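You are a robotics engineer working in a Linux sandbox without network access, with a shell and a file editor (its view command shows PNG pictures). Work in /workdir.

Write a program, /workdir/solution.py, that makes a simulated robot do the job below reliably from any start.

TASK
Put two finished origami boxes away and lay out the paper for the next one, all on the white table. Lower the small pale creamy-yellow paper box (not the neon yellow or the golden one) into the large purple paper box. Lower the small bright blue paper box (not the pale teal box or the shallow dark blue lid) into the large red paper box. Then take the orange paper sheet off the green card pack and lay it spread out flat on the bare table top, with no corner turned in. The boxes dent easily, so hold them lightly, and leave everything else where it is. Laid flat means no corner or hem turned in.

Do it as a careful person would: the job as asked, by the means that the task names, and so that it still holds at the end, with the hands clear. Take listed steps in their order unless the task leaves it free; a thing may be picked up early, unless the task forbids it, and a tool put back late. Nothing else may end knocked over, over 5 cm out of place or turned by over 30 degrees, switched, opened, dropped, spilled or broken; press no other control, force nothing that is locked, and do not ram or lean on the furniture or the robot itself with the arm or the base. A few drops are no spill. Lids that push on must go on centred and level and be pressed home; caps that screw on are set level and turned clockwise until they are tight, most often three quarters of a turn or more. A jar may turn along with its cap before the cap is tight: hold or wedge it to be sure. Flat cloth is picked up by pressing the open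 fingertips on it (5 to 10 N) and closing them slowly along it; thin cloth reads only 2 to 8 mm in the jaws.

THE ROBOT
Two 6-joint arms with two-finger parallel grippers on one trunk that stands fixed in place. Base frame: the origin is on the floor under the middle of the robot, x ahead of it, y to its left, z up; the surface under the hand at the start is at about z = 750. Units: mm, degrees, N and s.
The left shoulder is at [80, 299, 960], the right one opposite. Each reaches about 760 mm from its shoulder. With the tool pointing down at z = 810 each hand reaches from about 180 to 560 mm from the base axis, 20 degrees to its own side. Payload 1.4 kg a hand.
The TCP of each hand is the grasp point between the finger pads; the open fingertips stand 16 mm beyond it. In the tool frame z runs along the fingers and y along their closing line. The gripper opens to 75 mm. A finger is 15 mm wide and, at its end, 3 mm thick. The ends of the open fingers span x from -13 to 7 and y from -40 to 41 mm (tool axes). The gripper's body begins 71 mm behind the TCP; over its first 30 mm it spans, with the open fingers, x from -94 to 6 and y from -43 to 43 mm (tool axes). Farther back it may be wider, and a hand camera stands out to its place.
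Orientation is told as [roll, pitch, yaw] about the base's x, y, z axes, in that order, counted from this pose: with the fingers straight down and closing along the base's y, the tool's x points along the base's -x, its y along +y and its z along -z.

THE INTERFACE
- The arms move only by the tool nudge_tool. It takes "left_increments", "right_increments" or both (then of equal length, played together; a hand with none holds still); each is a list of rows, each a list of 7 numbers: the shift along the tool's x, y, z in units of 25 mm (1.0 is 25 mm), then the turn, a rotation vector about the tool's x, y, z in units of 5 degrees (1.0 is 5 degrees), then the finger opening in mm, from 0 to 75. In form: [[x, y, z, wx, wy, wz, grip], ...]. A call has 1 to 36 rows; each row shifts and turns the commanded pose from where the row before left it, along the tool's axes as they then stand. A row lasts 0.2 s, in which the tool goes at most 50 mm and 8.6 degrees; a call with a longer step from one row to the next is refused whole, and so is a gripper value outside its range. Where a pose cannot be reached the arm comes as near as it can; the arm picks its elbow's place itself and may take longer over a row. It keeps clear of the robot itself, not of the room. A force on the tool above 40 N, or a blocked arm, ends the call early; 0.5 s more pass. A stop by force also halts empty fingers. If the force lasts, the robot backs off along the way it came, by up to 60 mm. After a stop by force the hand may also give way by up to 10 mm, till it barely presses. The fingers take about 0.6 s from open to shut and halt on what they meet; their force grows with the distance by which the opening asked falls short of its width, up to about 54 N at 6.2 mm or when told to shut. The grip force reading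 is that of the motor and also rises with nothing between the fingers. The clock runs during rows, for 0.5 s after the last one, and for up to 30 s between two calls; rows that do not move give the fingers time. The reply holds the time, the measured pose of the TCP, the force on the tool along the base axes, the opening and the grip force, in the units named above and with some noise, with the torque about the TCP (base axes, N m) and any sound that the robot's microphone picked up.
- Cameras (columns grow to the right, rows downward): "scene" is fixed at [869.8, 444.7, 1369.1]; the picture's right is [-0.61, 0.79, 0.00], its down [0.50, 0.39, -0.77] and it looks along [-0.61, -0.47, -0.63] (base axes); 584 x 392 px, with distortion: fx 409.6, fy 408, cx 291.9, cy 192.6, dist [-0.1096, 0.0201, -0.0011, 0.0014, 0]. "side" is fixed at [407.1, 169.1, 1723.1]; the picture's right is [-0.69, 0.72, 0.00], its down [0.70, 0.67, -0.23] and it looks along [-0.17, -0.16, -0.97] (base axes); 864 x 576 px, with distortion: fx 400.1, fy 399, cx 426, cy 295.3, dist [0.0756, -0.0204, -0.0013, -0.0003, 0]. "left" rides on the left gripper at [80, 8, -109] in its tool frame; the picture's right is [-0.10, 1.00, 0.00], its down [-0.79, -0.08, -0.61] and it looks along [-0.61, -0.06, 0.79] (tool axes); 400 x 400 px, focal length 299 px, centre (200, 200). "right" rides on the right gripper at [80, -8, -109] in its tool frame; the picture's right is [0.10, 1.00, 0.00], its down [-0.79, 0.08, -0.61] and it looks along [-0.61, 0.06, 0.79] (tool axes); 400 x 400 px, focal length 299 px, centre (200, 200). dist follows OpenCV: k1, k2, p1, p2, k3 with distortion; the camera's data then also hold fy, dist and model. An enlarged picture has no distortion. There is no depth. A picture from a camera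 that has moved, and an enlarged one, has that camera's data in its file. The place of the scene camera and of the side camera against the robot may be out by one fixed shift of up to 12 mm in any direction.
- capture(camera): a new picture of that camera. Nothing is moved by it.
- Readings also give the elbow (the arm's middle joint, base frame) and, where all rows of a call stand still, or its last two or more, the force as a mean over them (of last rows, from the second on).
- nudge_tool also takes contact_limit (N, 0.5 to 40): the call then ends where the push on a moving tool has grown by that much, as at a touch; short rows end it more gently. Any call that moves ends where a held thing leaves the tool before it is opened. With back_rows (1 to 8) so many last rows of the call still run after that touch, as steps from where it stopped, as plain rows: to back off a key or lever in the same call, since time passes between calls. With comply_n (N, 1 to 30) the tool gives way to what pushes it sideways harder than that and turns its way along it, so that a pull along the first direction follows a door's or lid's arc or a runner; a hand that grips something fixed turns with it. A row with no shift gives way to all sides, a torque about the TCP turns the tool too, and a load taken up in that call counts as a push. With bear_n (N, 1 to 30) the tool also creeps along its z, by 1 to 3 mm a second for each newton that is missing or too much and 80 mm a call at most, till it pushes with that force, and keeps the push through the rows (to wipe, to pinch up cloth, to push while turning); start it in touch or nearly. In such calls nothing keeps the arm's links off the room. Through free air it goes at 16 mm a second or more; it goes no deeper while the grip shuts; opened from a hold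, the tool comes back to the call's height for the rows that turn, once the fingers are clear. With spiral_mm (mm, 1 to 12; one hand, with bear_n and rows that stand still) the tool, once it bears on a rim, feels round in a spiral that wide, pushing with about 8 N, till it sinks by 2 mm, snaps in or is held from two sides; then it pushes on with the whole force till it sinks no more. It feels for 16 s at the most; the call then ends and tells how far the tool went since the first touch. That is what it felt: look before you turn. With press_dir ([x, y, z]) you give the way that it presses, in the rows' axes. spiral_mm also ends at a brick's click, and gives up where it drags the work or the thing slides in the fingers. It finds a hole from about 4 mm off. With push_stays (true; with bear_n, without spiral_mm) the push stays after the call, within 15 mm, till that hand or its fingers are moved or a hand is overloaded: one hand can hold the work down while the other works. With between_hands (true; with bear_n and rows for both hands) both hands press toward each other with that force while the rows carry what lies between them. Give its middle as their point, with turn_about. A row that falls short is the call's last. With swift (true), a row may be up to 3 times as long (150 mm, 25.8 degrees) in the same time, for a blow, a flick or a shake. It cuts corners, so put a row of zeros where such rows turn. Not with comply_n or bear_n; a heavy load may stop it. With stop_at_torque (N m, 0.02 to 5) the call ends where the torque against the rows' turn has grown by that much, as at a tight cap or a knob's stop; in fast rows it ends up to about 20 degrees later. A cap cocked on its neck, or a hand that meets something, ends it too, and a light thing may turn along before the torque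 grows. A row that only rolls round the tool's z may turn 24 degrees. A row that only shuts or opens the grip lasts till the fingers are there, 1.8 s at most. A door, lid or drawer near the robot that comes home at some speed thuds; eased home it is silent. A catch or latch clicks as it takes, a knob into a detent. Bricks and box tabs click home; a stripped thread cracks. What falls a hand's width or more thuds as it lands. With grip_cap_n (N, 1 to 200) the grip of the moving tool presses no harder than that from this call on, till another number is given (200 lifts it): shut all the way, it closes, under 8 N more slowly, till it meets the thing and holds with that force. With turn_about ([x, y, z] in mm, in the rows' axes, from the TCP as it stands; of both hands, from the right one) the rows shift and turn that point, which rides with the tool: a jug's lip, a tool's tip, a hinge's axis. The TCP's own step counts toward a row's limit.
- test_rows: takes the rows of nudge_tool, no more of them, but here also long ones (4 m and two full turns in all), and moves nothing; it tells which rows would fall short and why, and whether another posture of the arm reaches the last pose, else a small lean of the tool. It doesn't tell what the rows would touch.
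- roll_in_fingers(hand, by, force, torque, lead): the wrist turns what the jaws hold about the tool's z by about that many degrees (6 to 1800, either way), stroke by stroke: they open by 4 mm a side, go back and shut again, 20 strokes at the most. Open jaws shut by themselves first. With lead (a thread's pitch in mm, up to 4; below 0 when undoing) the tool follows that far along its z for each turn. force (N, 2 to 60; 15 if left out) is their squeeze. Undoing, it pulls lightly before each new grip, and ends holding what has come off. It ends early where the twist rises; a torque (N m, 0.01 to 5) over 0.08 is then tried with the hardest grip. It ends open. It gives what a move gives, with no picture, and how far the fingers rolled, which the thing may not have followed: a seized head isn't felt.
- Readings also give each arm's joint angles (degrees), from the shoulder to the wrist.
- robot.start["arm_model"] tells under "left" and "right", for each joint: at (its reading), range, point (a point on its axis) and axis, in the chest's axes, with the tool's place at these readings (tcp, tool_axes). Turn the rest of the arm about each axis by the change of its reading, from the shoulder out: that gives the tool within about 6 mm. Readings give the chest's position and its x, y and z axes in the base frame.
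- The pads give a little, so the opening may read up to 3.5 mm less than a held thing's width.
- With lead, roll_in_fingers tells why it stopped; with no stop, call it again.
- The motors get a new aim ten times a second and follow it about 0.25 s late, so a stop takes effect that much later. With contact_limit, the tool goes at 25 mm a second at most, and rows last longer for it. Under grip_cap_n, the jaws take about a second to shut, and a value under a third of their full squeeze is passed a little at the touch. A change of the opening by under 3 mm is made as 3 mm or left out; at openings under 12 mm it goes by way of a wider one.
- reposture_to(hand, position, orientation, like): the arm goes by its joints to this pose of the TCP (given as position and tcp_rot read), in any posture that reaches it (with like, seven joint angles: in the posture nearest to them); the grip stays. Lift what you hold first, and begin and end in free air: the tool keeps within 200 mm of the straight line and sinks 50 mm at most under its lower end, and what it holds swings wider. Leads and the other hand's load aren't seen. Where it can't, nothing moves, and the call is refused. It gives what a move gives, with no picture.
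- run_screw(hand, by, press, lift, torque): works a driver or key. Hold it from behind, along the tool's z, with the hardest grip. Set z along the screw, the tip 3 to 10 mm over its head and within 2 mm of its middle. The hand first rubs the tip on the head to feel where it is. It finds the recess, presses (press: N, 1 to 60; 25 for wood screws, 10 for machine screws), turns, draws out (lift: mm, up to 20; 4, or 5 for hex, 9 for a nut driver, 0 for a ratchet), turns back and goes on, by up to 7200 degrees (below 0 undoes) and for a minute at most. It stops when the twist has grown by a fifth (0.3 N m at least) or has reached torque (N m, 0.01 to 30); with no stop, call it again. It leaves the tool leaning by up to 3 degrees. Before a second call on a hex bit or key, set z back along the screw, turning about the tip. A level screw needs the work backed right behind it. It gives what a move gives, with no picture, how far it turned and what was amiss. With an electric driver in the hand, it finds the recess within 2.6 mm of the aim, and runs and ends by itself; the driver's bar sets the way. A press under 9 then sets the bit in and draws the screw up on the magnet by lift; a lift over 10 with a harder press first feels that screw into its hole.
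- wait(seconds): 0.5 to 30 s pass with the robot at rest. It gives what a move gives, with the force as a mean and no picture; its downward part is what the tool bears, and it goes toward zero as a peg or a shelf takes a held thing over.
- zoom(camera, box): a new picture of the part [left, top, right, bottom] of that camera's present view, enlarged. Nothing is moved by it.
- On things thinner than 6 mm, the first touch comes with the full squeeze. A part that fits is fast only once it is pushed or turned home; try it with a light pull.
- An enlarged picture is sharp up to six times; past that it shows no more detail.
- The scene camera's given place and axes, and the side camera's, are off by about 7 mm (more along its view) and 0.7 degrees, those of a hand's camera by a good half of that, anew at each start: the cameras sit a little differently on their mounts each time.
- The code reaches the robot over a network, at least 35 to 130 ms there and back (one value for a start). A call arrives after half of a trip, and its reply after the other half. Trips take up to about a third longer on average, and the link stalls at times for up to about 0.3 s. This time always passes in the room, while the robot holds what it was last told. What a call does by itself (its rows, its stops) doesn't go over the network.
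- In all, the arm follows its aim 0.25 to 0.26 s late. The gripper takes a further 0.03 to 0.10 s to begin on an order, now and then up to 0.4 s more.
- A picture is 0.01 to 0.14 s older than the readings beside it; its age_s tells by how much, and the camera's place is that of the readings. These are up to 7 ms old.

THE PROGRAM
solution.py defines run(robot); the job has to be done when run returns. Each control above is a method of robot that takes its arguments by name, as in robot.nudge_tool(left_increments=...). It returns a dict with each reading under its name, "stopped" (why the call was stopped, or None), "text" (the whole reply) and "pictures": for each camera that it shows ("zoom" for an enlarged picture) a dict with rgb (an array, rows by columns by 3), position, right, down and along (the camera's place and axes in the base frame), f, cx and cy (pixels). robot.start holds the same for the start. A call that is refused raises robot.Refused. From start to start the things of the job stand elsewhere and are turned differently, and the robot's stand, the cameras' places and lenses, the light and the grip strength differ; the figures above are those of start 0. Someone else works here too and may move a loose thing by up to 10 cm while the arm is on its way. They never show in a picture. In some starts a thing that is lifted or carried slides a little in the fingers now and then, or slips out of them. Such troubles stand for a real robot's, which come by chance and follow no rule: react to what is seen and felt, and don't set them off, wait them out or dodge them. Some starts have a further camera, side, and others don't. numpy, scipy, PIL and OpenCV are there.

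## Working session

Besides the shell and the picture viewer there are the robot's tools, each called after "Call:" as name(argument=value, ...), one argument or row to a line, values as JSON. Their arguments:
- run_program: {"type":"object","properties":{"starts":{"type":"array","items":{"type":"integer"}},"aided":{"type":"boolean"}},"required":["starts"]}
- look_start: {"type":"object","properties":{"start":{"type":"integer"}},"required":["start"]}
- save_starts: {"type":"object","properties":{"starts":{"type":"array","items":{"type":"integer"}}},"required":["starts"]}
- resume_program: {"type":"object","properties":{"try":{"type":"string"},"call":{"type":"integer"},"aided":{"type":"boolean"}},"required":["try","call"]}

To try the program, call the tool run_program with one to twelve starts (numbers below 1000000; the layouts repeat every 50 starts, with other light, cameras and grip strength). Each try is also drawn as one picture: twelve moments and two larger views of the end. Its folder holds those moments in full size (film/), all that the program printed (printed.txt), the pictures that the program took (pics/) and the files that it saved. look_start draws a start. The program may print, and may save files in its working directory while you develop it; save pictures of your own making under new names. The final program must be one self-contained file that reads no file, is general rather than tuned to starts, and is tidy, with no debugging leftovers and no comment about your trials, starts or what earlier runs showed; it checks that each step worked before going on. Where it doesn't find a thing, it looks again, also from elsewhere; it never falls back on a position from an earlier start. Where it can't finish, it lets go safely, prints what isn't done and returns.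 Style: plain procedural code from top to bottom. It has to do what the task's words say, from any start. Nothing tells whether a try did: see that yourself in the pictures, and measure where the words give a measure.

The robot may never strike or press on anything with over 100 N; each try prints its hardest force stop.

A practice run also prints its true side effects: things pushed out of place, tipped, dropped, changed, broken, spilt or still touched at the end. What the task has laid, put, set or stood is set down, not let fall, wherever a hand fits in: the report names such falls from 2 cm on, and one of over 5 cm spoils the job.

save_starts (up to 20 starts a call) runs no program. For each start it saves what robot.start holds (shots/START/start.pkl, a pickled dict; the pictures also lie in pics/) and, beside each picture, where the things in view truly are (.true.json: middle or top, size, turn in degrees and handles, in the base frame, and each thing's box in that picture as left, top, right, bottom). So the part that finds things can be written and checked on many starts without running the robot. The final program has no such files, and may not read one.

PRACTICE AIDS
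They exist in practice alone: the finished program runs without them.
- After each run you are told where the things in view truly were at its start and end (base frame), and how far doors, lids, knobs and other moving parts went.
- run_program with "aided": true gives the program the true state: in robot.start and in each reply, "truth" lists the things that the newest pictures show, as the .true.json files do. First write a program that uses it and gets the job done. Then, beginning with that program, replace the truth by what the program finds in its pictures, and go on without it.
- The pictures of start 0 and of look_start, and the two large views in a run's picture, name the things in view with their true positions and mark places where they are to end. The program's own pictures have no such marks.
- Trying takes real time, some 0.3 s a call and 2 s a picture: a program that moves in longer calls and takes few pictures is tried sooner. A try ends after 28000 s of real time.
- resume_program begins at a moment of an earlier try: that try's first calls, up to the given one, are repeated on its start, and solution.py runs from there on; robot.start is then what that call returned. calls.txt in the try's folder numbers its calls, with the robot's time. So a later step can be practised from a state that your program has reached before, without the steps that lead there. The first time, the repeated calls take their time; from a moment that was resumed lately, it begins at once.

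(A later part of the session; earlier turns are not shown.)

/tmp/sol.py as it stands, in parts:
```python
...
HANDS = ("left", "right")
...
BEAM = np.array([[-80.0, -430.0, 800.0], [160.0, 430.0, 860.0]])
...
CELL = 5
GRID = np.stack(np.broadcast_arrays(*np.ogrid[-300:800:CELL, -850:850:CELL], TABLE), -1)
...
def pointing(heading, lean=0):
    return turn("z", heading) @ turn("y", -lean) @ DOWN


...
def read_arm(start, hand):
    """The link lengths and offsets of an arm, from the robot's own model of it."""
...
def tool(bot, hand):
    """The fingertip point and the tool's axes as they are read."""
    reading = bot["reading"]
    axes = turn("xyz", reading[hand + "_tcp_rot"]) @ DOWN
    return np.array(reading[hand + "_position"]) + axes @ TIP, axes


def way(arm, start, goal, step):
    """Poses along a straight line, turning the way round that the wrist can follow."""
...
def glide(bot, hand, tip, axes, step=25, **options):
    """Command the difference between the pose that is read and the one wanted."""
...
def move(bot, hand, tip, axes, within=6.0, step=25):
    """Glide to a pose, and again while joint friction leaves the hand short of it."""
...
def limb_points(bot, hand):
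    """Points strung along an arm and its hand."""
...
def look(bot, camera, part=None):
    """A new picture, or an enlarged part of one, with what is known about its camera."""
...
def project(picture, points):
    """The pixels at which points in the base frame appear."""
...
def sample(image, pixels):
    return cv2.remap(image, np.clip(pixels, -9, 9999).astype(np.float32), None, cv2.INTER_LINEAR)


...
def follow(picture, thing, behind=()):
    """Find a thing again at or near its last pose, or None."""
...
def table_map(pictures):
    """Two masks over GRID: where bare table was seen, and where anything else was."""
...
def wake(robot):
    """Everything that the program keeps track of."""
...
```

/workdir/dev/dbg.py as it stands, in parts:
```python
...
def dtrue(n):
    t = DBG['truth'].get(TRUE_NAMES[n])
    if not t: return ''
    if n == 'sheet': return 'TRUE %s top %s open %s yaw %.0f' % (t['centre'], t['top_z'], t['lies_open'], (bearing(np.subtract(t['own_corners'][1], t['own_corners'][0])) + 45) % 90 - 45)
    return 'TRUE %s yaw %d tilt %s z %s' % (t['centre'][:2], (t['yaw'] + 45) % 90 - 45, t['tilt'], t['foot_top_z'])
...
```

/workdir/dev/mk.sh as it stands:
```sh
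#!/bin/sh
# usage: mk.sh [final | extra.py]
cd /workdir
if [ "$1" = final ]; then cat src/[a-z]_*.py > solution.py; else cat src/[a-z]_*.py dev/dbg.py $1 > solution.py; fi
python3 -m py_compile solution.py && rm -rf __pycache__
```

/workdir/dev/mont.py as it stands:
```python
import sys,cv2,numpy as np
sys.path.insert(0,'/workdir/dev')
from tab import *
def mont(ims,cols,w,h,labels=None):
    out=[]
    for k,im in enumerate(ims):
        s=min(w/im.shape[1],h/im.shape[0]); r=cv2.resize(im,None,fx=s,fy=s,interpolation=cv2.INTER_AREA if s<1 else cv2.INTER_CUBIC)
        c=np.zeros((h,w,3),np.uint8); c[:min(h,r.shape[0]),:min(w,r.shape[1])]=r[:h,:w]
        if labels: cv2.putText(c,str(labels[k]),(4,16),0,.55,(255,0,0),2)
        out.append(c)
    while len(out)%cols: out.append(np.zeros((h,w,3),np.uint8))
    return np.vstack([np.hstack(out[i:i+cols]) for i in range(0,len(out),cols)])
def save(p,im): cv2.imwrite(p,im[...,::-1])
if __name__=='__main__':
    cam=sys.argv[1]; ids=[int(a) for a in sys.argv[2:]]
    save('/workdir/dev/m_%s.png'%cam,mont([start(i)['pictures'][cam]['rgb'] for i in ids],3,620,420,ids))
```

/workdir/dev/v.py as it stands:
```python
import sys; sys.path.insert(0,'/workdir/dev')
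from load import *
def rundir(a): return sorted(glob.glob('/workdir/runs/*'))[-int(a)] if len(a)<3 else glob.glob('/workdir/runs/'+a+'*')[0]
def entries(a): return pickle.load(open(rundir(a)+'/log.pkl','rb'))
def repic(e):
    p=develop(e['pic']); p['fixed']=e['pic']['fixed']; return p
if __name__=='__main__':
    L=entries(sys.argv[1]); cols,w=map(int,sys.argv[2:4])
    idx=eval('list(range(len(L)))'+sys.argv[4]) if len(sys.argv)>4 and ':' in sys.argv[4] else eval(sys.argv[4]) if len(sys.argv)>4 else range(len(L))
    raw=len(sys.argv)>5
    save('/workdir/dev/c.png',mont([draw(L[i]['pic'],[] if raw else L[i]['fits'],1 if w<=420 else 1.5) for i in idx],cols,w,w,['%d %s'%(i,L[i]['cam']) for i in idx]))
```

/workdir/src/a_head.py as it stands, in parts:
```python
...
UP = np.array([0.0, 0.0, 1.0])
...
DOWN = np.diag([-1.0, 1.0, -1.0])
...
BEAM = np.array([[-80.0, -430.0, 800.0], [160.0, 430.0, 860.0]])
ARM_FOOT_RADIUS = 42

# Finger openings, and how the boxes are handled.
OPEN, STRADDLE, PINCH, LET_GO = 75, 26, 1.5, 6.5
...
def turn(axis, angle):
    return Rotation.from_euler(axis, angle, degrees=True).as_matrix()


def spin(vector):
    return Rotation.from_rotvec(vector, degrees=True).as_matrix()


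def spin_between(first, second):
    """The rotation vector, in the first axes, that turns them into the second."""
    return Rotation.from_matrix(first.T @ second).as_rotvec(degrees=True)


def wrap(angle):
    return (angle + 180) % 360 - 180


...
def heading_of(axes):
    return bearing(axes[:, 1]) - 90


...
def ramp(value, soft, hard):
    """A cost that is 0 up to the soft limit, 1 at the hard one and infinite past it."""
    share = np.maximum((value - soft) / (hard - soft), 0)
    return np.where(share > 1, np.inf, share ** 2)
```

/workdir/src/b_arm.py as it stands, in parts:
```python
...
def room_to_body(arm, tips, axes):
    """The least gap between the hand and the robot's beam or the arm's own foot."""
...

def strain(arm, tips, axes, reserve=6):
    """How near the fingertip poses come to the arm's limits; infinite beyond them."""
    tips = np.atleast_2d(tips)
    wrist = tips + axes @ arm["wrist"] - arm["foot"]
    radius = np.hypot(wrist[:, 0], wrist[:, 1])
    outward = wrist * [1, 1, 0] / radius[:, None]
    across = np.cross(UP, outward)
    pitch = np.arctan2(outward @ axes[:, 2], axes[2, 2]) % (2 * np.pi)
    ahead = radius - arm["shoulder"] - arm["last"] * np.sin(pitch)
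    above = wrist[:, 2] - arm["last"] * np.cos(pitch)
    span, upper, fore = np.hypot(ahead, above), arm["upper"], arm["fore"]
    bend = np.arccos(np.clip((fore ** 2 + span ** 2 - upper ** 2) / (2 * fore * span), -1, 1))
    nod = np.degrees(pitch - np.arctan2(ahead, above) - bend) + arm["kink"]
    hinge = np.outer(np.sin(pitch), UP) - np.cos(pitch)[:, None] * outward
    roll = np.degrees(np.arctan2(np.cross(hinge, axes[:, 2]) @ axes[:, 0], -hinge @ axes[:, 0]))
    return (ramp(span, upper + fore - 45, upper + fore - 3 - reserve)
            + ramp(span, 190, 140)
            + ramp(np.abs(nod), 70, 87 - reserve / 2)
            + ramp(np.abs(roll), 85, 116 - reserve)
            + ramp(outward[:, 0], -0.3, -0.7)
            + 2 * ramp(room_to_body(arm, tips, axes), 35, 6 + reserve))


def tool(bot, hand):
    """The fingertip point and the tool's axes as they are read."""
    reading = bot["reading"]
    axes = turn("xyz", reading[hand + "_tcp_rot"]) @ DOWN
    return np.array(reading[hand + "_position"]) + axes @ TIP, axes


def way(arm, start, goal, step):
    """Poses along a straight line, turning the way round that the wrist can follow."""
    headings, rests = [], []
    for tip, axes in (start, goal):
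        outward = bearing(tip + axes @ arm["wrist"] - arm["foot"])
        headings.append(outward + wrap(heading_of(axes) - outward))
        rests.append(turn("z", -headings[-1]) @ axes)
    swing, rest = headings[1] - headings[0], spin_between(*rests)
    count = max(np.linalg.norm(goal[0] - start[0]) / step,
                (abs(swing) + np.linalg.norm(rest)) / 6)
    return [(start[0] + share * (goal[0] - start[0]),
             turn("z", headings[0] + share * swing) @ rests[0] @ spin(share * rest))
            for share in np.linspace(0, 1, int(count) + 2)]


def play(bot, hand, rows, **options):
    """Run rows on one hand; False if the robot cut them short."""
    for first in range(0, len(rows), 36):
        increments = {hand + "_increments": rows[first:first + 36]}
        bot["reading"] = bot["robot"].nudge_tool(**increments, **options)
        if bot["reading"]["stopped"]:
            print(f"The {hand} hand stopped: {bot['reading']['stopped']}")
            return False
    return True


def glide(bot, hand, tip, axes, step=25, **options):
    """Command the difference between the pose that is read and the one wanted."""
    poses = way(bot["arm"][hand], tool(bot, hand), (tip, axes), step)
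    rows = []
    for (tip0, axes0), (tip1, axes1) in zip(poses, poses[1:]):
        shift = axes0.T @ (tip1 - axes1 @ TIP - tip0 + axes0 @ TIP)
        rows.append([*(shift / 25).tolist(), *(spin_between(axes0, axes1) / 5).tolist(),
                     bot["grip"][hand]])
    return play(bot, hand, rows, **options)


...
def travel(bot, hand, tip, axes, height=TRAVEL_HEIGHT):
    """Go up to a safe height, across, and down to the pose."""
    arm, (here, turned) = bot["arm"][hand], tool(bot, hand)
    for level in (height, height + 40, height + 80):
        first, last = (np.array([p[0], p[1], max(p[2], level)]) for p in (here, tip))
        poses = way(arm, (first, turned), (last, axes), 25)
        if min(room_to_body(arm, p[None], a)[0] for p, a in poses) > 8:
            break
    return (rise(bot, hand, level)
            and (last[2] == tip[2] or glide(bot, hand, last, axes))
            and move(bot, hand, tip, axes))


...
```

```bash
cd /workdir; cat > /tmp/q.py <<'E'
import sys; sys.path.insert(0,'/workdir/dev')
from v import *
L=entries('013')
for i,e in enumerate(L):
    T=e['truth']
    print(i,e['cam'],e['n'],[ (k[:6],T[k]['centre'][:2],T[k].get('yaw')) for k in T if 'large' in k], e['tool']['left'][0])
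print(list(L[-1]['truth'].keys()))
E
python3 /tmp/q.py; cat runs/013_start1/printed.txt
```

```text
0 scene 3 [('purple', [369.0, 316.0], -97.0), ('red la', [471.0, 191.0], -146.0)] [ 288.72  359.59 1036.08]
1 side 4 [('purple', [369.0, 316.0], -97.0), ('red la', [471.0, 191.0], -146.0)] [ 288.72  359.59 1036.08]
2 left 7 [('purple', [369.0, 316.0], -97.0), ('red la', [471.0, 191.0], -146.0)] [595.16 273.38 886.09]
3 left 9 [('purple', [369.0, 316.0], -97.0), ('red la', [471.0, 191.0], -146.0)] [632.34 251.88 819.34]
4 left 12 [('purple', [369.0, 316.0], -97.0), ('red la', [471.0, 191.0], -146.0)] [643.23 254.57 801.04]
5 left 16 [('purple', [369.0, 316.0], -97.0), ('red la', [471.0, 191.0], -146.0)] [647.25 256.73 778.41]
6 left 22 [('purple', [369.0, 316.0], -97.0), ('red la', [471.0, 191.0], -146.0)] [649.71 259.   824.71]
7 left 25 [('purple', [322.0, 329.0], -100.0), ('red la', [458.0, 188.0], -133.0)] [345.94 354.38 836.57]
8 left 27 [('purple', [322.0, 329.0], -100.0), ('red la', [458.0, 188.0], -133.0)] [286.96 308.73 831.34]
9 left 30 [('purple', [322.0, 329.0], -100.0), ('red la', [458.0, 188.0], -133.0)] [293.6  337.38 810.75]
10 left 34 [('purple', [322.0, 329.0], -100.0), ('red la', [458.0, 188.0], -133.0)] [292.32 338.26 802.49]
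11 left 37 [('purple', [322.0, 329.0], -100.0), ('red la', [458.0, 188.0], -133.0)] [294.72 335.99 780.91]
12 left 45 [('purple', [314.0, 327.0], -105.0), ('red la', [458.0, 188.0], -133.0)] [291.73 321.04 866.86]
13 scene 47 [('purple', [314.0, 327.0], -105.0), ('red la', [458.0, 188.0], -133.0)] [ 289.77  358.42 1041.76]
14 side 48 [('purple', [314.0, 327.0], -105.0), ('red la', [458.0, 188.0], -133.0)] [ 289.77  358.42 1041.76]
15 left 50 [('purple', [314.0, 327.0], -105.0), ('red la', [458.0, 188.0], -133.0)] [578.39 254.42 859.86]
16 left 52 [('purple', [314.0, 327.0], -105.0), ('red la', [458.0, 188.0], -133.0)] [597.4  255.89 798.24]
17 left 54 [('purple', [314.0, 327.0], -105.0), ('red la', [458.0, 188.0], -133.0)] [602.85 257.42 777.19]
18 left 56 [('purple', [314.0, 327.0], -105.0), ('red la', [458.0, 188.0], -133.0)] [608.88 259.18 754.19]
19 left 62 [('purple', [314.0, 327.0], -105.0), ('red la', [458.0, 188.0], -133.0)] [611.23 258.02 830.34]
20 left 64 [('purple', [314.0, 327.0], -105.0), ('red la', [458.0, 188.0], -133.0)] [425.83 196.21 832.  ]
21 left 67 [('purple', [314.0, 327.0], -105.0), ('red la', [458.0, 188.0], -133.0)] [439.57 212.6  811.51]
22 left 69 [('purple', [314.0, 327.0], -105.0), ('red la', [458.0, 188.0], -133.0)] [438.62 212.09 804.82]
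23 left 72 [('purple', [314.0, 327.0], -105.0), ('red la', [458.0, 188.0], -133.0)] [438.84 209.33 782.49]
24 left 80 [('purple', [314.0, 327.0], -105.0), ('red la', [451.0, 192.0], -134.0)] [432.6  200.54 865.95]
['pale yellow paper box', 'purple large paper box', 'blue paper box', 'red large paper box', 'orange paper sheet', 'white craft table', 'sealed card pack', 'coat button', 'pale green paper sheet', 'neon yellow paper box', 'paper tape roll', 'hot pink paper box', 'pale teal paper box', 'eraser']
inside share 0.5048904184024633 0.0
inside share 0.530642619506216 0.0
```

View /workdir/runs/013_start1/film.png

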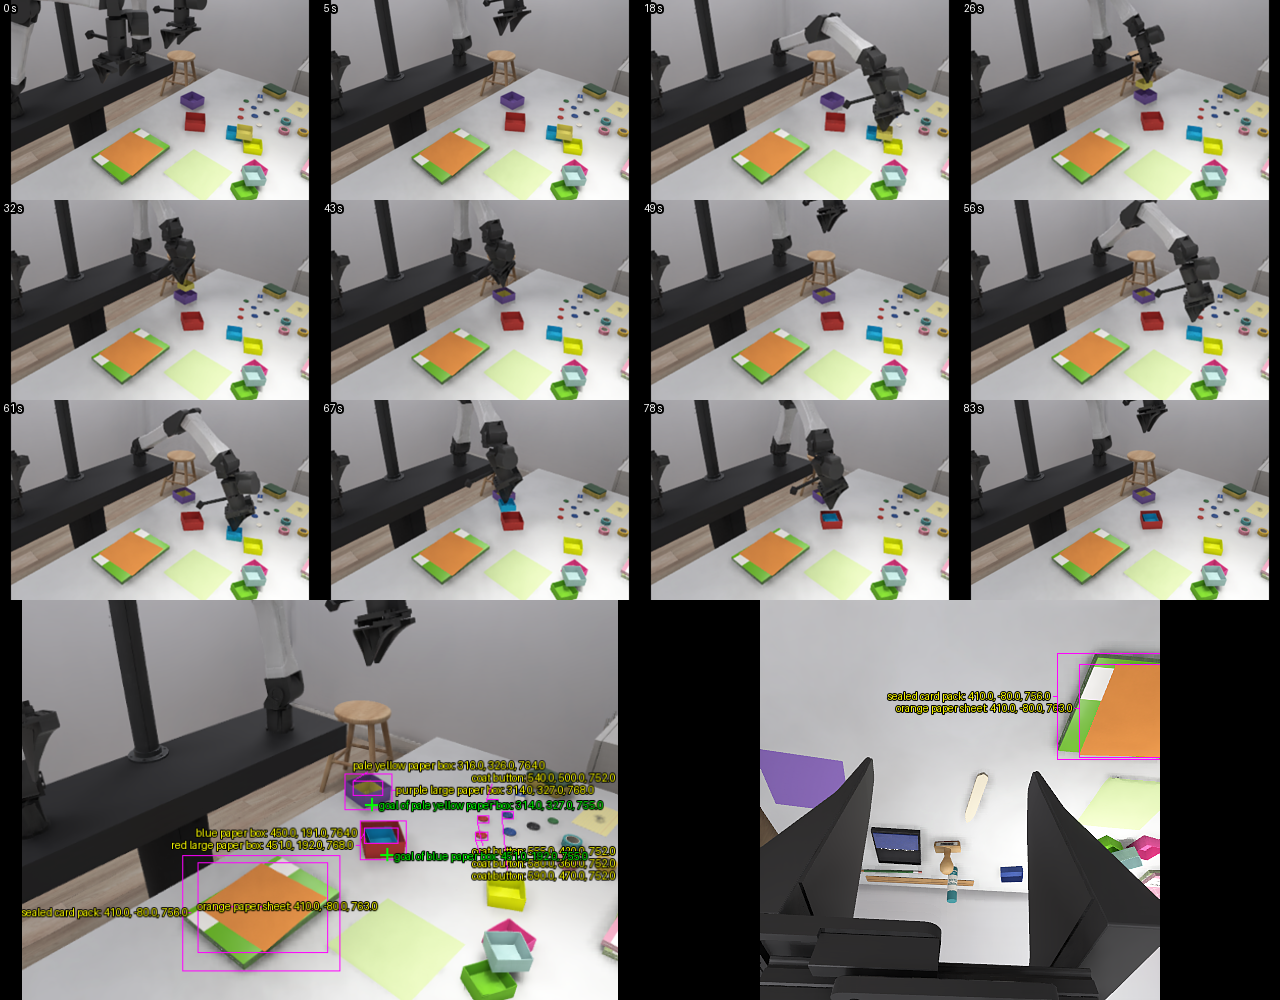

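```bash
cd /workdir; cat > /tmp/q.py <<'E'
import cv2,numpy as np
fs=['01_5s','02_18s','03_26s','04_32s']
ims=[cv2.resize(cv2.imread(f'runs/013_start1/film/{f}.png')[60:330,280:560],None,fx=2,fy=2,interpolation=cv2.INTER_CUBIC) for f in fs]
cv2.imwrite('dev/c.png',np.vstack([np.hstack(ims[:2]),np.hstack(ims[2:])]))
E
python3 /tmp/q.py
```

```text
(no output)
```

View /workdir/dev/c.png

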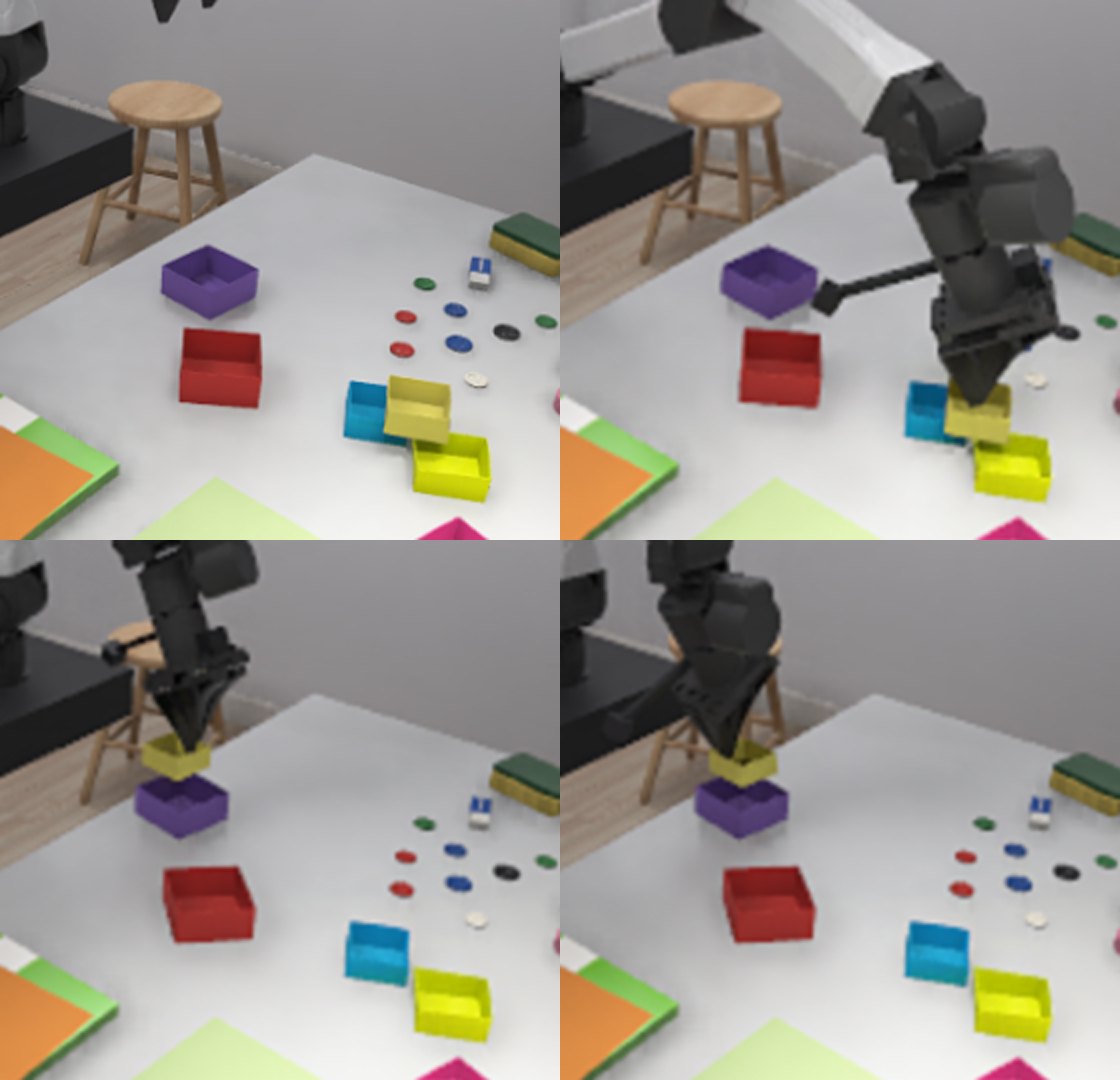

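```bash
cd /workdir; cat > dev/e8.py <<'E'

def dev_run(robot):
    start = robot.start
    import pickle as pk
    bot = {"robot": robot, "reading": start, "things": {}, "arm": {h: read_arm(start, h) for h in HANDS}, "grip": {"left": 1.5, "right": 75.}, "mount": {h: np.zeros(3) for h in HANDS}}
    def show(s):
        look(bot, "scene"); print(s, tool(bot, "left")[0], dtrue("purple"), dtrue("red"))
    show("start")
    tip, axes = tool(bot, "left")
    move(bot, "left", tip + [-40, 0, 100], axes); show("up")
    move(bot, "left", np.array([343, 352, 933.]), pointing(-7, 31)); show("across")
E
sh dev/mk.sh dev/e8.py; python3 - <<'E'
import pickle
E
```

```text
(no output)
```

Call:
resume_program(
  try="013_start1",
  call=22,
  aided=true,
)

```text
start 1: the program ran to its end; ended at 30 s after 8 calls; force stops 0; side effects: box pale yellow is still touched; picture: runs/014_start1/film.png
truly, at the start (base frame, mm): pale yellow paper box middle [652.0, 231.0, 788.0], turned -65.0 degrees; purple large paper box middle [369.0, 316.0, 768.0], turned -97.0 degrees; blue paper box middle [616.0, 233.0, 763.0], turned -64.0 degrees; red large paper box middle [471.0, 191.0, 768.0], turned -146.0 degrees; orange paper sheet middle [410.0, -80.0, 763.0], its own corners [[330.0, -10.0, 763.0], [340.0, -160.0, 763.0], [490.0, -150.0, 763.0], [480.0, 0.0, 763.0]], 100% lying open; white craft table top [540.0, 0.0, 750.0], turned -90.0 degrees; sealed card pack middle [410.0, -80.0, 756.0], turned -90.0 degrees; coat button middle [555.0, 420.0, 752.0], turned -24.0 degrees; coat button middle [580.0, 360.0, 752.0], turned -61.0 degrees; pale green paper sheet middle [620.0, 0.0, 751.0], its own corners [[548.0, 78.0, 752.0], [542.0, -72.0, 754.0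], [691.0, -78.0, 750.0], [698.0, 72.0, 750.0]], 100% lying open; coat button middle [540.0, 500.0, 752.0], turned -19.0 degrees
truly, at the end (base frame, mm): pale yellow paper box middle [341.0, 328.0, 943.0], turned -97.0 degrees; purple large paper box middle [369.0, 316.0, 768.0], turned -97.0 degrees; blue paper box middle [616.0, 233.0, 763.0], turned -64.0 degrees; red large paper box middle [471.0, 191.0, 768.0], turned -146.0 degrees; orange paper sheet middle [410.0, -80.0, 763.0], its own corners [[330.0, -10.0, 763.0], [340.0, -160.0, 763.0], [490.0, -150.0, 763.0], [480.0, 0.0, 763.0]], 100% lying open; white craft table top [540.0, 0.0, 750.0], turned -90.0 degrees; coat button middle [555.0, 420.0, 752.0], turned -24.0 degrees; coat button middle [580.0, 360.0, 752.0], turned -61.0 degrees; coat button middle [540.0, 500.0, 752.0], turned -19.0 degrees; coat button middle [590.0, 470.0, 752.0], turned -40.0 degrees; coat button middle [620.0, 410.0, 752.0], turned -77.0 degrees; eraser middle [580.0, 560.0, 756.0], turned -70.0 degrees; coat button middle [660.0, 360.0, 752.0], turned -3.0 degrees; coat button middle [650.0, 465.0, 752.0], turned -56.0 degrees; coat button middle [675.0, 515.0, 752.0], turned -72.0 degrees; sealed card pack middle [410.0, -80.0, 756.0], turned -90.0 degrees
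start [649.5 259.1 825.6] TRUE [369.0, 316.0] yaw -7 tilt 0 z [750.0, 786.0] TRUE [471.0, 191.0] yaw 34 tilt 0 z [750.0, 786.0]
up [607.9 258.7 920.3] TRUE [369.0, 316.0] yaw -7 tilt 0 z [750.0, 786.0] TRUE [471.0, 191.0] yaw 34 tilt 0 z [750.0, 786.0]
across [347.6 351.3 931. ] TRUE [369.0, 316.0] yaw -7 tilt 0 z [750.0, 786.0] TRUE [471.0, 191.0] yaw 34 tilt 0 z [750.0, 786.0]
```

```bash
cd /workdir; cat > dev/e8.py <<'E'

def dev_run(robot):
    start = robot.start
    bot = {"robot": robot, "reading": start, "things": {}, "arm": {h: read_arm(start, h) for h in HANDS}, "grip": {"left": 1.5, "right": 75.}, "mount": {h: np.zeros(3) for h in HANDS}}
    def show(s):
        look(bot, "scene"); print(s, tool(bot, "left")[0], bot["reading"]["left_tcp_rot"], bot["reading"]["left_elbow"], dtrue("purple"), dtrue("red"), dtrue("pale yellow"))
    show("start")
    P = way(bot["arm"]["left"], tool(bot, "left"), (np.array([343, 352.4, 833.2]), pointing(-7, 31)), 45)
    for p, a in P[1:]:
        glide(bot, "left", p, a); show("step")
E
sh dev/mk.sh dev/e8.py
```

```text
(no output)
```

Call:
resume_program(
  try="013_start1",
  call=22,
  aided=true,
)

```text
start 1: the program ran to its end; ended at 31 s after 17 calls; force stops 0; side effects: box pale yellow is still touched; picture: runs/015_start1/film.png
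truly, at the start (base frame, mm): pale yellow paper box middle [652.0, 231.0, 788.0], turned -65.0 degrees; purple large paper box middle [369.0, 316.0, 768.0], turned -97.0 degrees; blue paper box middle [616.0, 233.0, 763.0], turned -64.0 degrees; red large paper box middle [471.0, 191.0, 768.0], turned -146.0 degrees; orange paper sheet middle [410.0, -80.0, 763.0], its own corners [[330.0, -10.0, 763.0], [340.0, -160.0, 763.0], [490.0, -150.0, 763.0], [480.0, 0.0, 763.0]], 100% lying open; white craft table top [540.0, 0.0, 750.0], turned -90.0 degrees; sealed card pack middle [410.0, -80.0, 756.0], turned -90.0 degrees; coat button middle [555.0, 420.0, 752.0], turned -24.0 degrees; coat button middle [580.0, 360.0, 752.0], turned -61.0 degrees; pale green paper sheet middle [620.0, 0.0, 751.0], its own corners [[548.0, 78.0, 752.0], [542.0, -72.0, 754.0], [691.0, -78.0, 750.0], [698.0, 72.0, 750.0]], 100% lying open; coat button middle [540.0, 500.0, 752.0], turned -19.0 degrees
truly, at the end (base frame, mm): pale yellow paper box middle [339.0, 330.0, 846.0], turned -97.0 degrees; purple large paper box middle [369.0, 316.0, 768.0], turned -97.0 degrees; blue paper box middle [596.0, 239.0, 763.0], turned -70.0 degrees; red large paper box middle [471.0, 191.0, 768.0], turned -146.0 degrees; orange paper sheet middle [410.0, -80.0, 763.0], its own corners [[330.0, -10.0, 763.0], [340.0, -160.0, 763.0], [490.0, -150.0, 763.0], [480.0, 0.0, 763.0]], 100% lying open; white craft table top [540.0, 0.0, 750.0], turned -90.0 degrees; coat button middle [555.0, 420.0, 752.0], turned -24.0 degrees; coat button middle [580.0, 360.0, 752.0], turned -61.0 degrees; coat button middle [540.0, 500.0, 752.0], turned -19.0 degrees; coat button middle [590.0, 470.0, 752.0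], turned -40.0 degrees; coat button middle [620.0, 410.0, 752.0], turned -77.0 degrees; eraser middle [580.0, 560.0, 756.0], turned -70.0 degrees; coat button middle [660.0, 360.0, 752.0], turned -3.0 degrees; coat button middle [650.0, 465.0, 752.0], turned -56.0 degrees; coat button middle [675.0, 515.0, 752.0], turned -72.0 degrees; neon yellow paper box middle [696.0, 212.0, 763.0], turned -62.0 degrees
start [649.5 259.1 825.6] [3.2, -28.6, 25.3] [332.9, 263.9, 1026.1] TRUE [369.0, 316.0] yaw -7 tilt 0 z [750.0, 786.0] TRUE [471.0, 191.0] yaw 34 tilt 0 z [750.0, 786.0] TRUE [659.0, 232.0] yaw 27 tilt 1 z [821.0, 848.0]
step [611.2 270.9 817.2] [3.2, -28.7, 21.4] [291.0, 273.9, 1116.1] TRUE [369.0, 316.0] yaw -7 tilt 0 z [750.0, 786.0] TRUE [471.0, 191.0] yaw 34 tilt 0 z [750.0, 786.0] TRUE [582.0, 249.0] yaw 23 tilt 3 z [789.0, 818.0]
step [565.3 282.9 817.8] [3.2, -27.3, 16.7] [256.9, 283.0, 1155.0] TRUE [369.0, 316.0] yaw -7 tilt 0 z [750.0, 786.0] TRUE [471.0, 191.0] yaw 34 tilt 0 z [750.0, 786.0] TRUE [529.0, 260.0] yaw 18 tilt 5 z [776.0, 807.0]
step [530.3 294.9 827. ] [2.4, -28.7, 13.1] [221.9, 290.9, 1183.1] TRUE [369.0, 316.0] yaw -7 tilt 0 z [750.0, 786.0] TRUE [471.0, 191.0] yaw 34 tilt 0 z [750.0, 786.0] TRUE [527.0, 268.0] yaw 14 tilt 10 z [814.0, 849.0]
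step [504.5 305.6 836. ] [1.3, -31.3, 9.4] [189.0, 297.0, 1200.0] TRUE [369.0, 316.0] yaw -7 tilt 0 z [750.0, 786.0] TRUE [471.0, 191.0] yaw 34 tilt 0 z [750.0, 786.0] TRUE [506.0, 279.0] yaw 10 tilt 14 z [829.0, 867.0]
step [458.4 316.4 830.4] [0.9, -29.9, 4.9] [157.1, 302.0, 1213.0] TRUE [369.0, 316.0] yaw -7 tilt 0 z [750.0, 786.0] TRUE [471.0, 191.0] yaw 34 tilt 0 z [750.0, 786.0] TRUE [458.0, 290.0] yaw 5 tilt 12 z [824.0, 861.0]
step [419.2 329.8 832.4] [1.0, -30.5, 1.1] [119.8, 304.9, 1221.0] TRUE [369.0, 316.0] yaw -7 tilt 0 z [750.0, 786.0] TRUE [471.0, 191.0] yaw 34 tilt 0 z [750.0, 786.0] TRUE [417.0, 304.0] yaw 2 tilt 13 z [826.0, 863.0]
step [383.  341.  833.2] [0.4, -31.0, -2.8] [87.1, 304.2, 1224.0] TRUE [369.0, 316.0] yaw -7 tilt 0 z [750.0, 786.0] TRUE [471.0, 191.0] yaw 34 tilt 0 z [750.0, 786.0] TRUE [379.0, 316.0] yaw -2 tilt 14 z [827.0, 865.0]
step [345.2 353.7 834.3] [0.4, -31.4, -7.3] [51.9, 297.9, 1222.0] TRUE [369.0, 316.0] yaw -7 tilt 0 z [750.0, 786.0] TRUE [471.0, 191.0] yaw 34 tilt 0 z [750.0, 786.0] TRUE [339.0, 330.0] yaw -7 tilt 14 z [827.0, 866.0]
```

```bash
cd /workdir; python3 - <<'E'
import re
s=open('src/b_arm.py').read()
a=s.index('def strain('); b=s.index('def tool(')
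s=s[:a]+'''def posture(arm, tips, axes):
    """The joint angles for fingertip poses: the arm's bearing, elbow, wrist nod and roll."""
    wrist = np.atleast_2d(tips) + axes @ arm["wrist"] - arm["foot"]
    radius = np.hypot(wrist[:, 0], wrist[:, 1])
    outward = wrist * [1, 1, 0] / radius[:, None]
    pitch = np.arctan2(outward @ axes[:, 2], axes[2, 2]) % (2 * np.pi)
    ahead = radius - arm["shoulder"] - arm["last"] * np.sin(pitch)
    above = wrist[:, 2] - arm["last"] * np.cos(pitch)
    upper, fore = arm["upper"], arm["fore"]
    cosine = (ahead ** 2 + above ** 2 - upper ** 2 - fore ** 2) / (2 * upper * fore)
    elbow = np.arccos(np.clip(cosine, -1, 1))
    dip = np.arctan2(upper * np.sin(elbow), fore + upper * np.cos(elbow))
    nod = pitch - np.arctan2(ahead, above) - dip + np.radians(arm["kink"])
    hinge = np.outer(np.sin(pitch), UP) - np.cos(pitch)[:, None] * outward
    roll = np.arctan2(np.cross(hinge, axes[:, 2]) @ axes[:, 0], -hinge @ axes[:, 0])
    return np.degrees([np.arctan2(outward[:, 1], outward[:, 0]), elbow, nod, roll])


def strain(arm, tips, axes, reserve=6):
    """How near fingertip poses come to the arm's limits; infinite beyond them."""
    swing, elbow, nod, roll = np.abs(posture(arm, tips, axes))
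    return (ramp(elbow, 52, 13 + 1.5 * reserve) + ramp(elbow, 136, 148)
            + ramp(nod, 70, 87 - reserve / 2) + ramp(roll, 85, 116 - reserve)
            + ramp(swing, 107, 134)
            + 2 * ramp(room_to_body(arm, np.atleast_2d(tips), axes), 35, 6 + reserve))


'''+s[b:]
a=s.index('def way('); b=s.index('def play(')
s=s[:a]+'''def way(arm, start, goal, shares):
    """Poses along a straight line, turning the way round that the wrist can follow."""
    headings, rests = [], []
    for tip, axes in (start, goal):
        outward = posture(arm, tip, axes)[0, 0]
        headings.append(outward + wrap(heading_of(axes) - outward))
        rests.append(turn("z", -headings[-1]) @ axes)
    rest = spin_between(*rests)
    return [(start[0] + share * (goal[0] - start[0]),
             turn("z", np.interp(share, (0, 1), headings)) @ rests[0] @ spin(share * rest))
            for share in shares]


def paced_way(arm, start, goal, step):
    """A pose for each row, eased in and out, and slower where the elbow has far to go.

    The soft arm swings far off its line when a joint starts or stops abruptly.
    """
    shares = np.linspace(0, 1, 25)
    poses = way(arm, start, goal, shares)
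    efforts = [max(np.linalg.norm(second[0] - first[0]) / step,
                   np.linalg.norm(spin_between(first[1], second[1])) / 7,
                   np.abs(posture(arm, *second) - posture(arm, *first))[:2].max() * 6 / step, 1e-6)
               for first, second in zip(poses, poses[1:])]
    total = np.cumsum([0] + efforts)
    count = int(1.6 * total[-1]) + 2
    calls = -(-count // ROWS)
    times = np.linspace(0, calls, 1 + (count if calls == 1 else calls * ROWS))
    eased = (times // 1 + np.sin(times % 1 * np.pi / 2) ** 2) / calls
    return way(arm, start, goal, np.interp(eased * total[-1], total, shares))


'''+s[b:]
s=s.replace("range(0, len(rows), 36)","range(0, len(rows), ROWS)").replace("rows[first:first + 36]","rows[first:first + ROWS]")
s=s.replace('poses = way(bot["arm"][hand], tool(bot, hand), (tip, axes), step)','poses = paced_way(bot["arm"][hand], tool(bot, hand), (tip, axes), step)')
s=s.replace('poses = way(arm, (first, turned), (last, axes), 25)','poses = way(arm, (first, turned), (last, axes), np.linspace(0, 1, 25))')
open('src/b_arm.py','w').write(s)
h=open('src/a_head.py').read()
h=h.replace("ARM_FOOT_RADIUS = 42\n","ARM_FOOT_RADIUS = 42\nROWS = 36\n")
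open('src/a_head.py','w').write(h)
E
cat > /tmp/q.py <<'E'
import sys; sys.path.insert(0,'/workdir/dev')
from load import *
s=start(1); arm=read_arm(s,'left'); print(arm)
for e in (13,22,52,136,148):
    print(e, np.sqrt(arm['upper']**2+arm['fore']**2+2*arm['upper']*arm['fore']*np.cos(np.radians(e))))
t0=np.array([649.5,259.1,825.6]); a0=turn('xyz',[3.2,-28.6,25.3])@DOWN
print(posture(arm,t0,a0).T)
import time; t=time.time()
P=paced_way(arm,(t0,a0),(np.array([343,352.4,833.2]),pointing(-7,31)),25); print(time.time()-t,len(P))
for p,a in P: print(p,posture(arm,p,a).T)
E
python3 /tmp/q.py; cat dev/t6.py dev/t7.py
```

```text
{'foot': array([ 60.1, 300.2, 960. ]), 'shoulder': np.float64(19.981241202688086), 'upper': np.float64(264.00765140427274), 'fore': np.float64(252.18160123212797), 'last': np.float64(74.0170658309148), 'kink': np.float64(-13.760392961956526), 'wrist': array([ -41.05,    0.05, -182.32])}
13 512.8728608840212
22 506.7104266519768
52 463.976790507819
136 193.67853084576907
148 142.7344539795117
[[ -7.5    3.35  64.23 -29.97]]
0.007985591888427734 73
[649.5 259.1 825.6] [[ -7.5    3.35  64.23 -29.97]]
[649.44 259.12 825.6 ] [[ -7.5    3.88  63.96 -29.96]]
[649.24 259.18 825.61] [[ -7.49   5.14  63.31 -29.94]]
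[648.93 259.27 825.61] [[ -7.49   6.73  62.49 -29.9 ]]
[648.49 259.41 825.63] [[ -7.47   8.46  61.6  -29.84]]
[647.93 259.58 825.64] [[ -7.46  10.25  60.67 -29.76]]
[647.25 259.78 825.66] [[ -7.44  12.06  59.73 -29.68]]
[646.46 260.02 825.68] [[ -7.42  13.87  58.79 -29.57]]
[645.57 260.3  825.7 ] [[ -7.4   15.67  57.84 -29.46]]
[644.58 260.6  825.72] [[ -7.37  17.45  56.91 -29.33]]
[643.5  260.93 825.75] [[ -7.34  19.21  55.99 -29.18]]
[642.34 261.28 825.78] [[ -7.31  20.94  55.08 -29.03]]
[641.11 261.66 825.81] [[ -7.27  22.63  54.18 -28.87]]
[639.81 262.05 825.84] [[ -7.24  24.29  53.31 -28.7 ]]
[638.45 262.46 825.87] [[ -7.2   25.9   52.46 -28.52]]
[637.06 262.89 825.91] [[ -7.16  27.46  51.63 -28.34]]
[634.36 263.71 825.98] [[ -7.09  30.25  50.15 -27.98]]
[631.25 264.66 826.05] [[ -7.    33.19  48.58 -27.57]]
[628.11 265.61 826.13] [[ -6.91  35.91  47.13 -27.16]]
[624.97 266.57 826.21] [[ -6.81  38.44  45.78 -26.75]]
[621.23 267.71 826.3 ] [[ -6.7   41.25  44.27 -26.25]]
[617.25 268.92 826.4 ] [[ -6.58  44.06  42.78 -25.73]]
[613.36 270.1  826.5 ] [[ -6.45  46.63  41.4  -25.21]]
[609.3  271.34 826.6 ] [[ -6.32  49.18  40.04 -24.67]]
[605.02 272.64 826.7 ] [[ -6.18  51.73  38.68 -24.11]]
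[600.95 273.88 826.8 ] [[ -6.05  54.04  37.44 -23.56]]
[596.95 275.1  826.9 ] [[ -5.91  56.23  36.28 -23.03]]
[592.92 276.32 827.  ] [[ -5.77  58.35  35.16 -22.49]]
[589.23 277.45 827.09] [[ -5.63  60.22  34.16 -22.  ]]
[585.9  278.46 827.18] [[ -5.51  61.87  33.3  -21.55]]
[582.67 279.44 827.26] [[ -5.39  63.42  32.48 -21.12]]
[579.88 280.29 827.33] [[ -5.29  64.73  31.79 -20.74]]
[577.57 281.   827.38] [[ -5.2   65.8   31.24 -20.43]]
[575.75 281.55 827.43] [[ -5.13  66.63  30.8  -20.19]]
[574.44 281.95 827.46] [[ -5.08  67.22  30.5  -20.01]]
[573.65 282.19 827.48] [[ -5.05  67.57  30.31 -19.9 ]]
[573.39 282.27 827.49] [[ -5.04  67.69  30.25 -19.87]]
[573.13 282.35 827.49] [[ -5.03  67.8   30.19 -19.83]]
[572.29 282.6  827.51] [[ -4.99  68.17  30.   -19.72]]
[570.87 283.04 827.55] [[ -4.94  68.8   29.68 -19.53]]
[568.89 283.64 827.6 ] [[ -4.86  69.66  29.23 -19.26]]
[566.38 284.4  827.66] [[ -4.75  70.74  28.67 -18.92]]
[563.34 285.33 827.74] [[ -4.63  72.02  28.02 -18.5 ]]
[559.79 286.41 827.82] [[ -4.48  73.5   27.27 -18.02]]
[555.49 287.72 827.93] [[ -4.29  75.24  26.38 -17.43]]
[550.71 289.17 828.05] [[ -4.08  77.13  25.44 -16.77]]
[545.38 290.79 828.18] [[ -3.84  79.18  24.41 -16.04]]
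[539.4  292.61 828.33] [[ -3.56  81.42  23.31 -15.21]]
[532.96 294.58 828.49] [[ -3.25  83.77  22.18 -14.3 ]]
[525.87 296.73 828.67] [[ -2.89  86.27  20.99 -13.31]]
[518.31 299.03 828.85] [[ -2.49  88.86  19.79 -12.23]]
[510.28 301.48 829.05] [[ -2.05  91.52  18.59 -11.08]]
[501.7  304.09 829.26] [[-1.56 94.28 17.38 -9.83]]
[492.75 306.81 829.49] [[-1.01 97.05 16.21 -8.52]]
[483.47 309.64 829.72] [[-0.42 99.84 15.09 -7.13]]
[473.75 312.6  829.96] [[  0.25 102.66  14.01  -5.65]]
[463.8  315.63 830.2 ] [[  0.97 105.44  13.03  -4.11]]
[453.68 318.71 830.46] [[  1.75 108.18  12.13  -2.51]]
[443.45 321.82 830.71] [[  2.59 110.85  11.36  -0.85]]
[433.16 324.95 830.96] [[  3.49 113.43  10.7    0.87]]
[422.84 328.1  831.22] [[  4.46 115.93  10.17   2.64]]
[412.66 331.19 831.47] [[  5.48 118.3    9.79   4.45]]
[402.73 334.22 831.72] [[  6.55 120.53   9.55   6.27]]
[393.15 337.13 831.96] [[  7.65 122.59   9.45   8.09]]
[383.92 339.94 832.19] [[  8.79 124.49   9.49   9.9 ]]
[375.24 342.59 832.4 ] [[  9.92 126.2    9.65  11.68]]
[367.34 344.99 832.6 ] [[ 11.02 127.7    9.9   13.35]]
[360.15 347.18 832.77] [[ 12.07 129.01  10.22  14.93]]
[354.13 349.01 832.92] [[ 12.99 130.06  10.56  16.3 ]]
[349.29 350.49 833.04] [[ 13.77 130.88  10.89  17.43]]
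[345.8  351.55 833.13] [[ 14.34 131.45  11.14  18.26]]
[343.7  352.19 833.18] [[ 14.69 131.79  11.31  18.77]]
[343.  352.4 833.2] [[ 14.81 131.9   11.37  18.94]]
import sys,time; sys.path.insert(0,'/workdir/dev')
from load import *
for i in range(50):
    s=start(i); TT=truth(i); bot=dict(arm={h:read_arm(s,h) for h in HANDS},things={n:true_thing(TT,n) for n in BOXES})
    out=[]; t0=time.time()
    for a,b in(('pale yellow','purple'),('blue','red')):
        c,g=best_grasp(bot,grasps(bot,bot['things'][a]),bot['things'][b])
        if g:
            c2,tip,ax=seat_pose(bot,g['hand'],g['hold'],bot['things'][b],quarters(bot['things'][b]))
            out.append('%.2f %s h%4d s%2d L%2d -> h%4d c %.2f'%(c,g['hand'][0],wrap(g['heading']),g['side'],g['lean'],wrap(heading_of(ax)),c2))
        else: out.append('NONE'.ljust(36))
        bot['things'].pop(a)
    print(i,' | '.join(out),'%.1fs'%(time.time()-t0))
import sys,time; sys.path.insert(0,'/workdir/dev')
from load import *
ims=[]
for i in map(int,sys.argv[2:]):
    p=develop(start(i)['pictures'][sys.argv[1]]); b=bare_pixels(p)
    im=p['rgb'].copy(); im[b]=im[b]*.5+[0,60,120]; ims.append(im)
save('dev/c.png',mont(ims,3,660,443,sys.argv[2:]))
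```

```bash
cd /workdir; cat > dev/t8.py <<'E'
import sys,time; sys.path.insert(0,'/workdir/dev')
from load import *
def fakebot(i):
    s=start(i)
    class R: start=s
    return wake(R)
def pics(bot):
    out=[]
    for c,p in bot['lens'].items():
        p=dict(p); p['limbs']=np.vstack([limb_points(bot,h) for h in HANDS]); out.append(p)
    return out
def topdown(im): return np.ascontiguousarray(im[::-1,::-1])
def gpx(p,k): return (int((GRID.shape[1]-1-(p[1]-GRID[0,0,1])/CELL+.5)*k),int((GRID.shape[0]-1-(p[0]-GRID[0,0,0])/CELL+.5)*k))
def canvas(P,bare,taken,k=2):
    im=sample(P[-1]['rgb'],project(P[-1],GRID)).astype(float)
    im[bare]=im[bare]*.4+[90,150,90]; im[taken]=im[taken]*.7+[76,0,0]; im[~bare&~taken]*=.4
    im=cv2.resize(topdown(im.clip(0,255).astype(np.uint8)),None,fx=k,fy=k,interpolation=cv2.INTER_NEAREST)
    cv2.rectangle(im,gpx(BEAM[0],k),gpx(BEAM[1],k),(0,0,255),1)
    return im
if __name__=='__main__':
    ims=[]
    for i in map(int,sys.argv[1:]):
        bot=fakebot(i); P=pics(bot); bare,taken=table_map(P)
        ims.append(canvas(P,bare,taken))
    save('dev/c.png',mont(ims,2,680,440,sys.argv[1:]))
E
python3 dev/t8.py 0 1 3 11 46 19
```

```text
(no output)
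```

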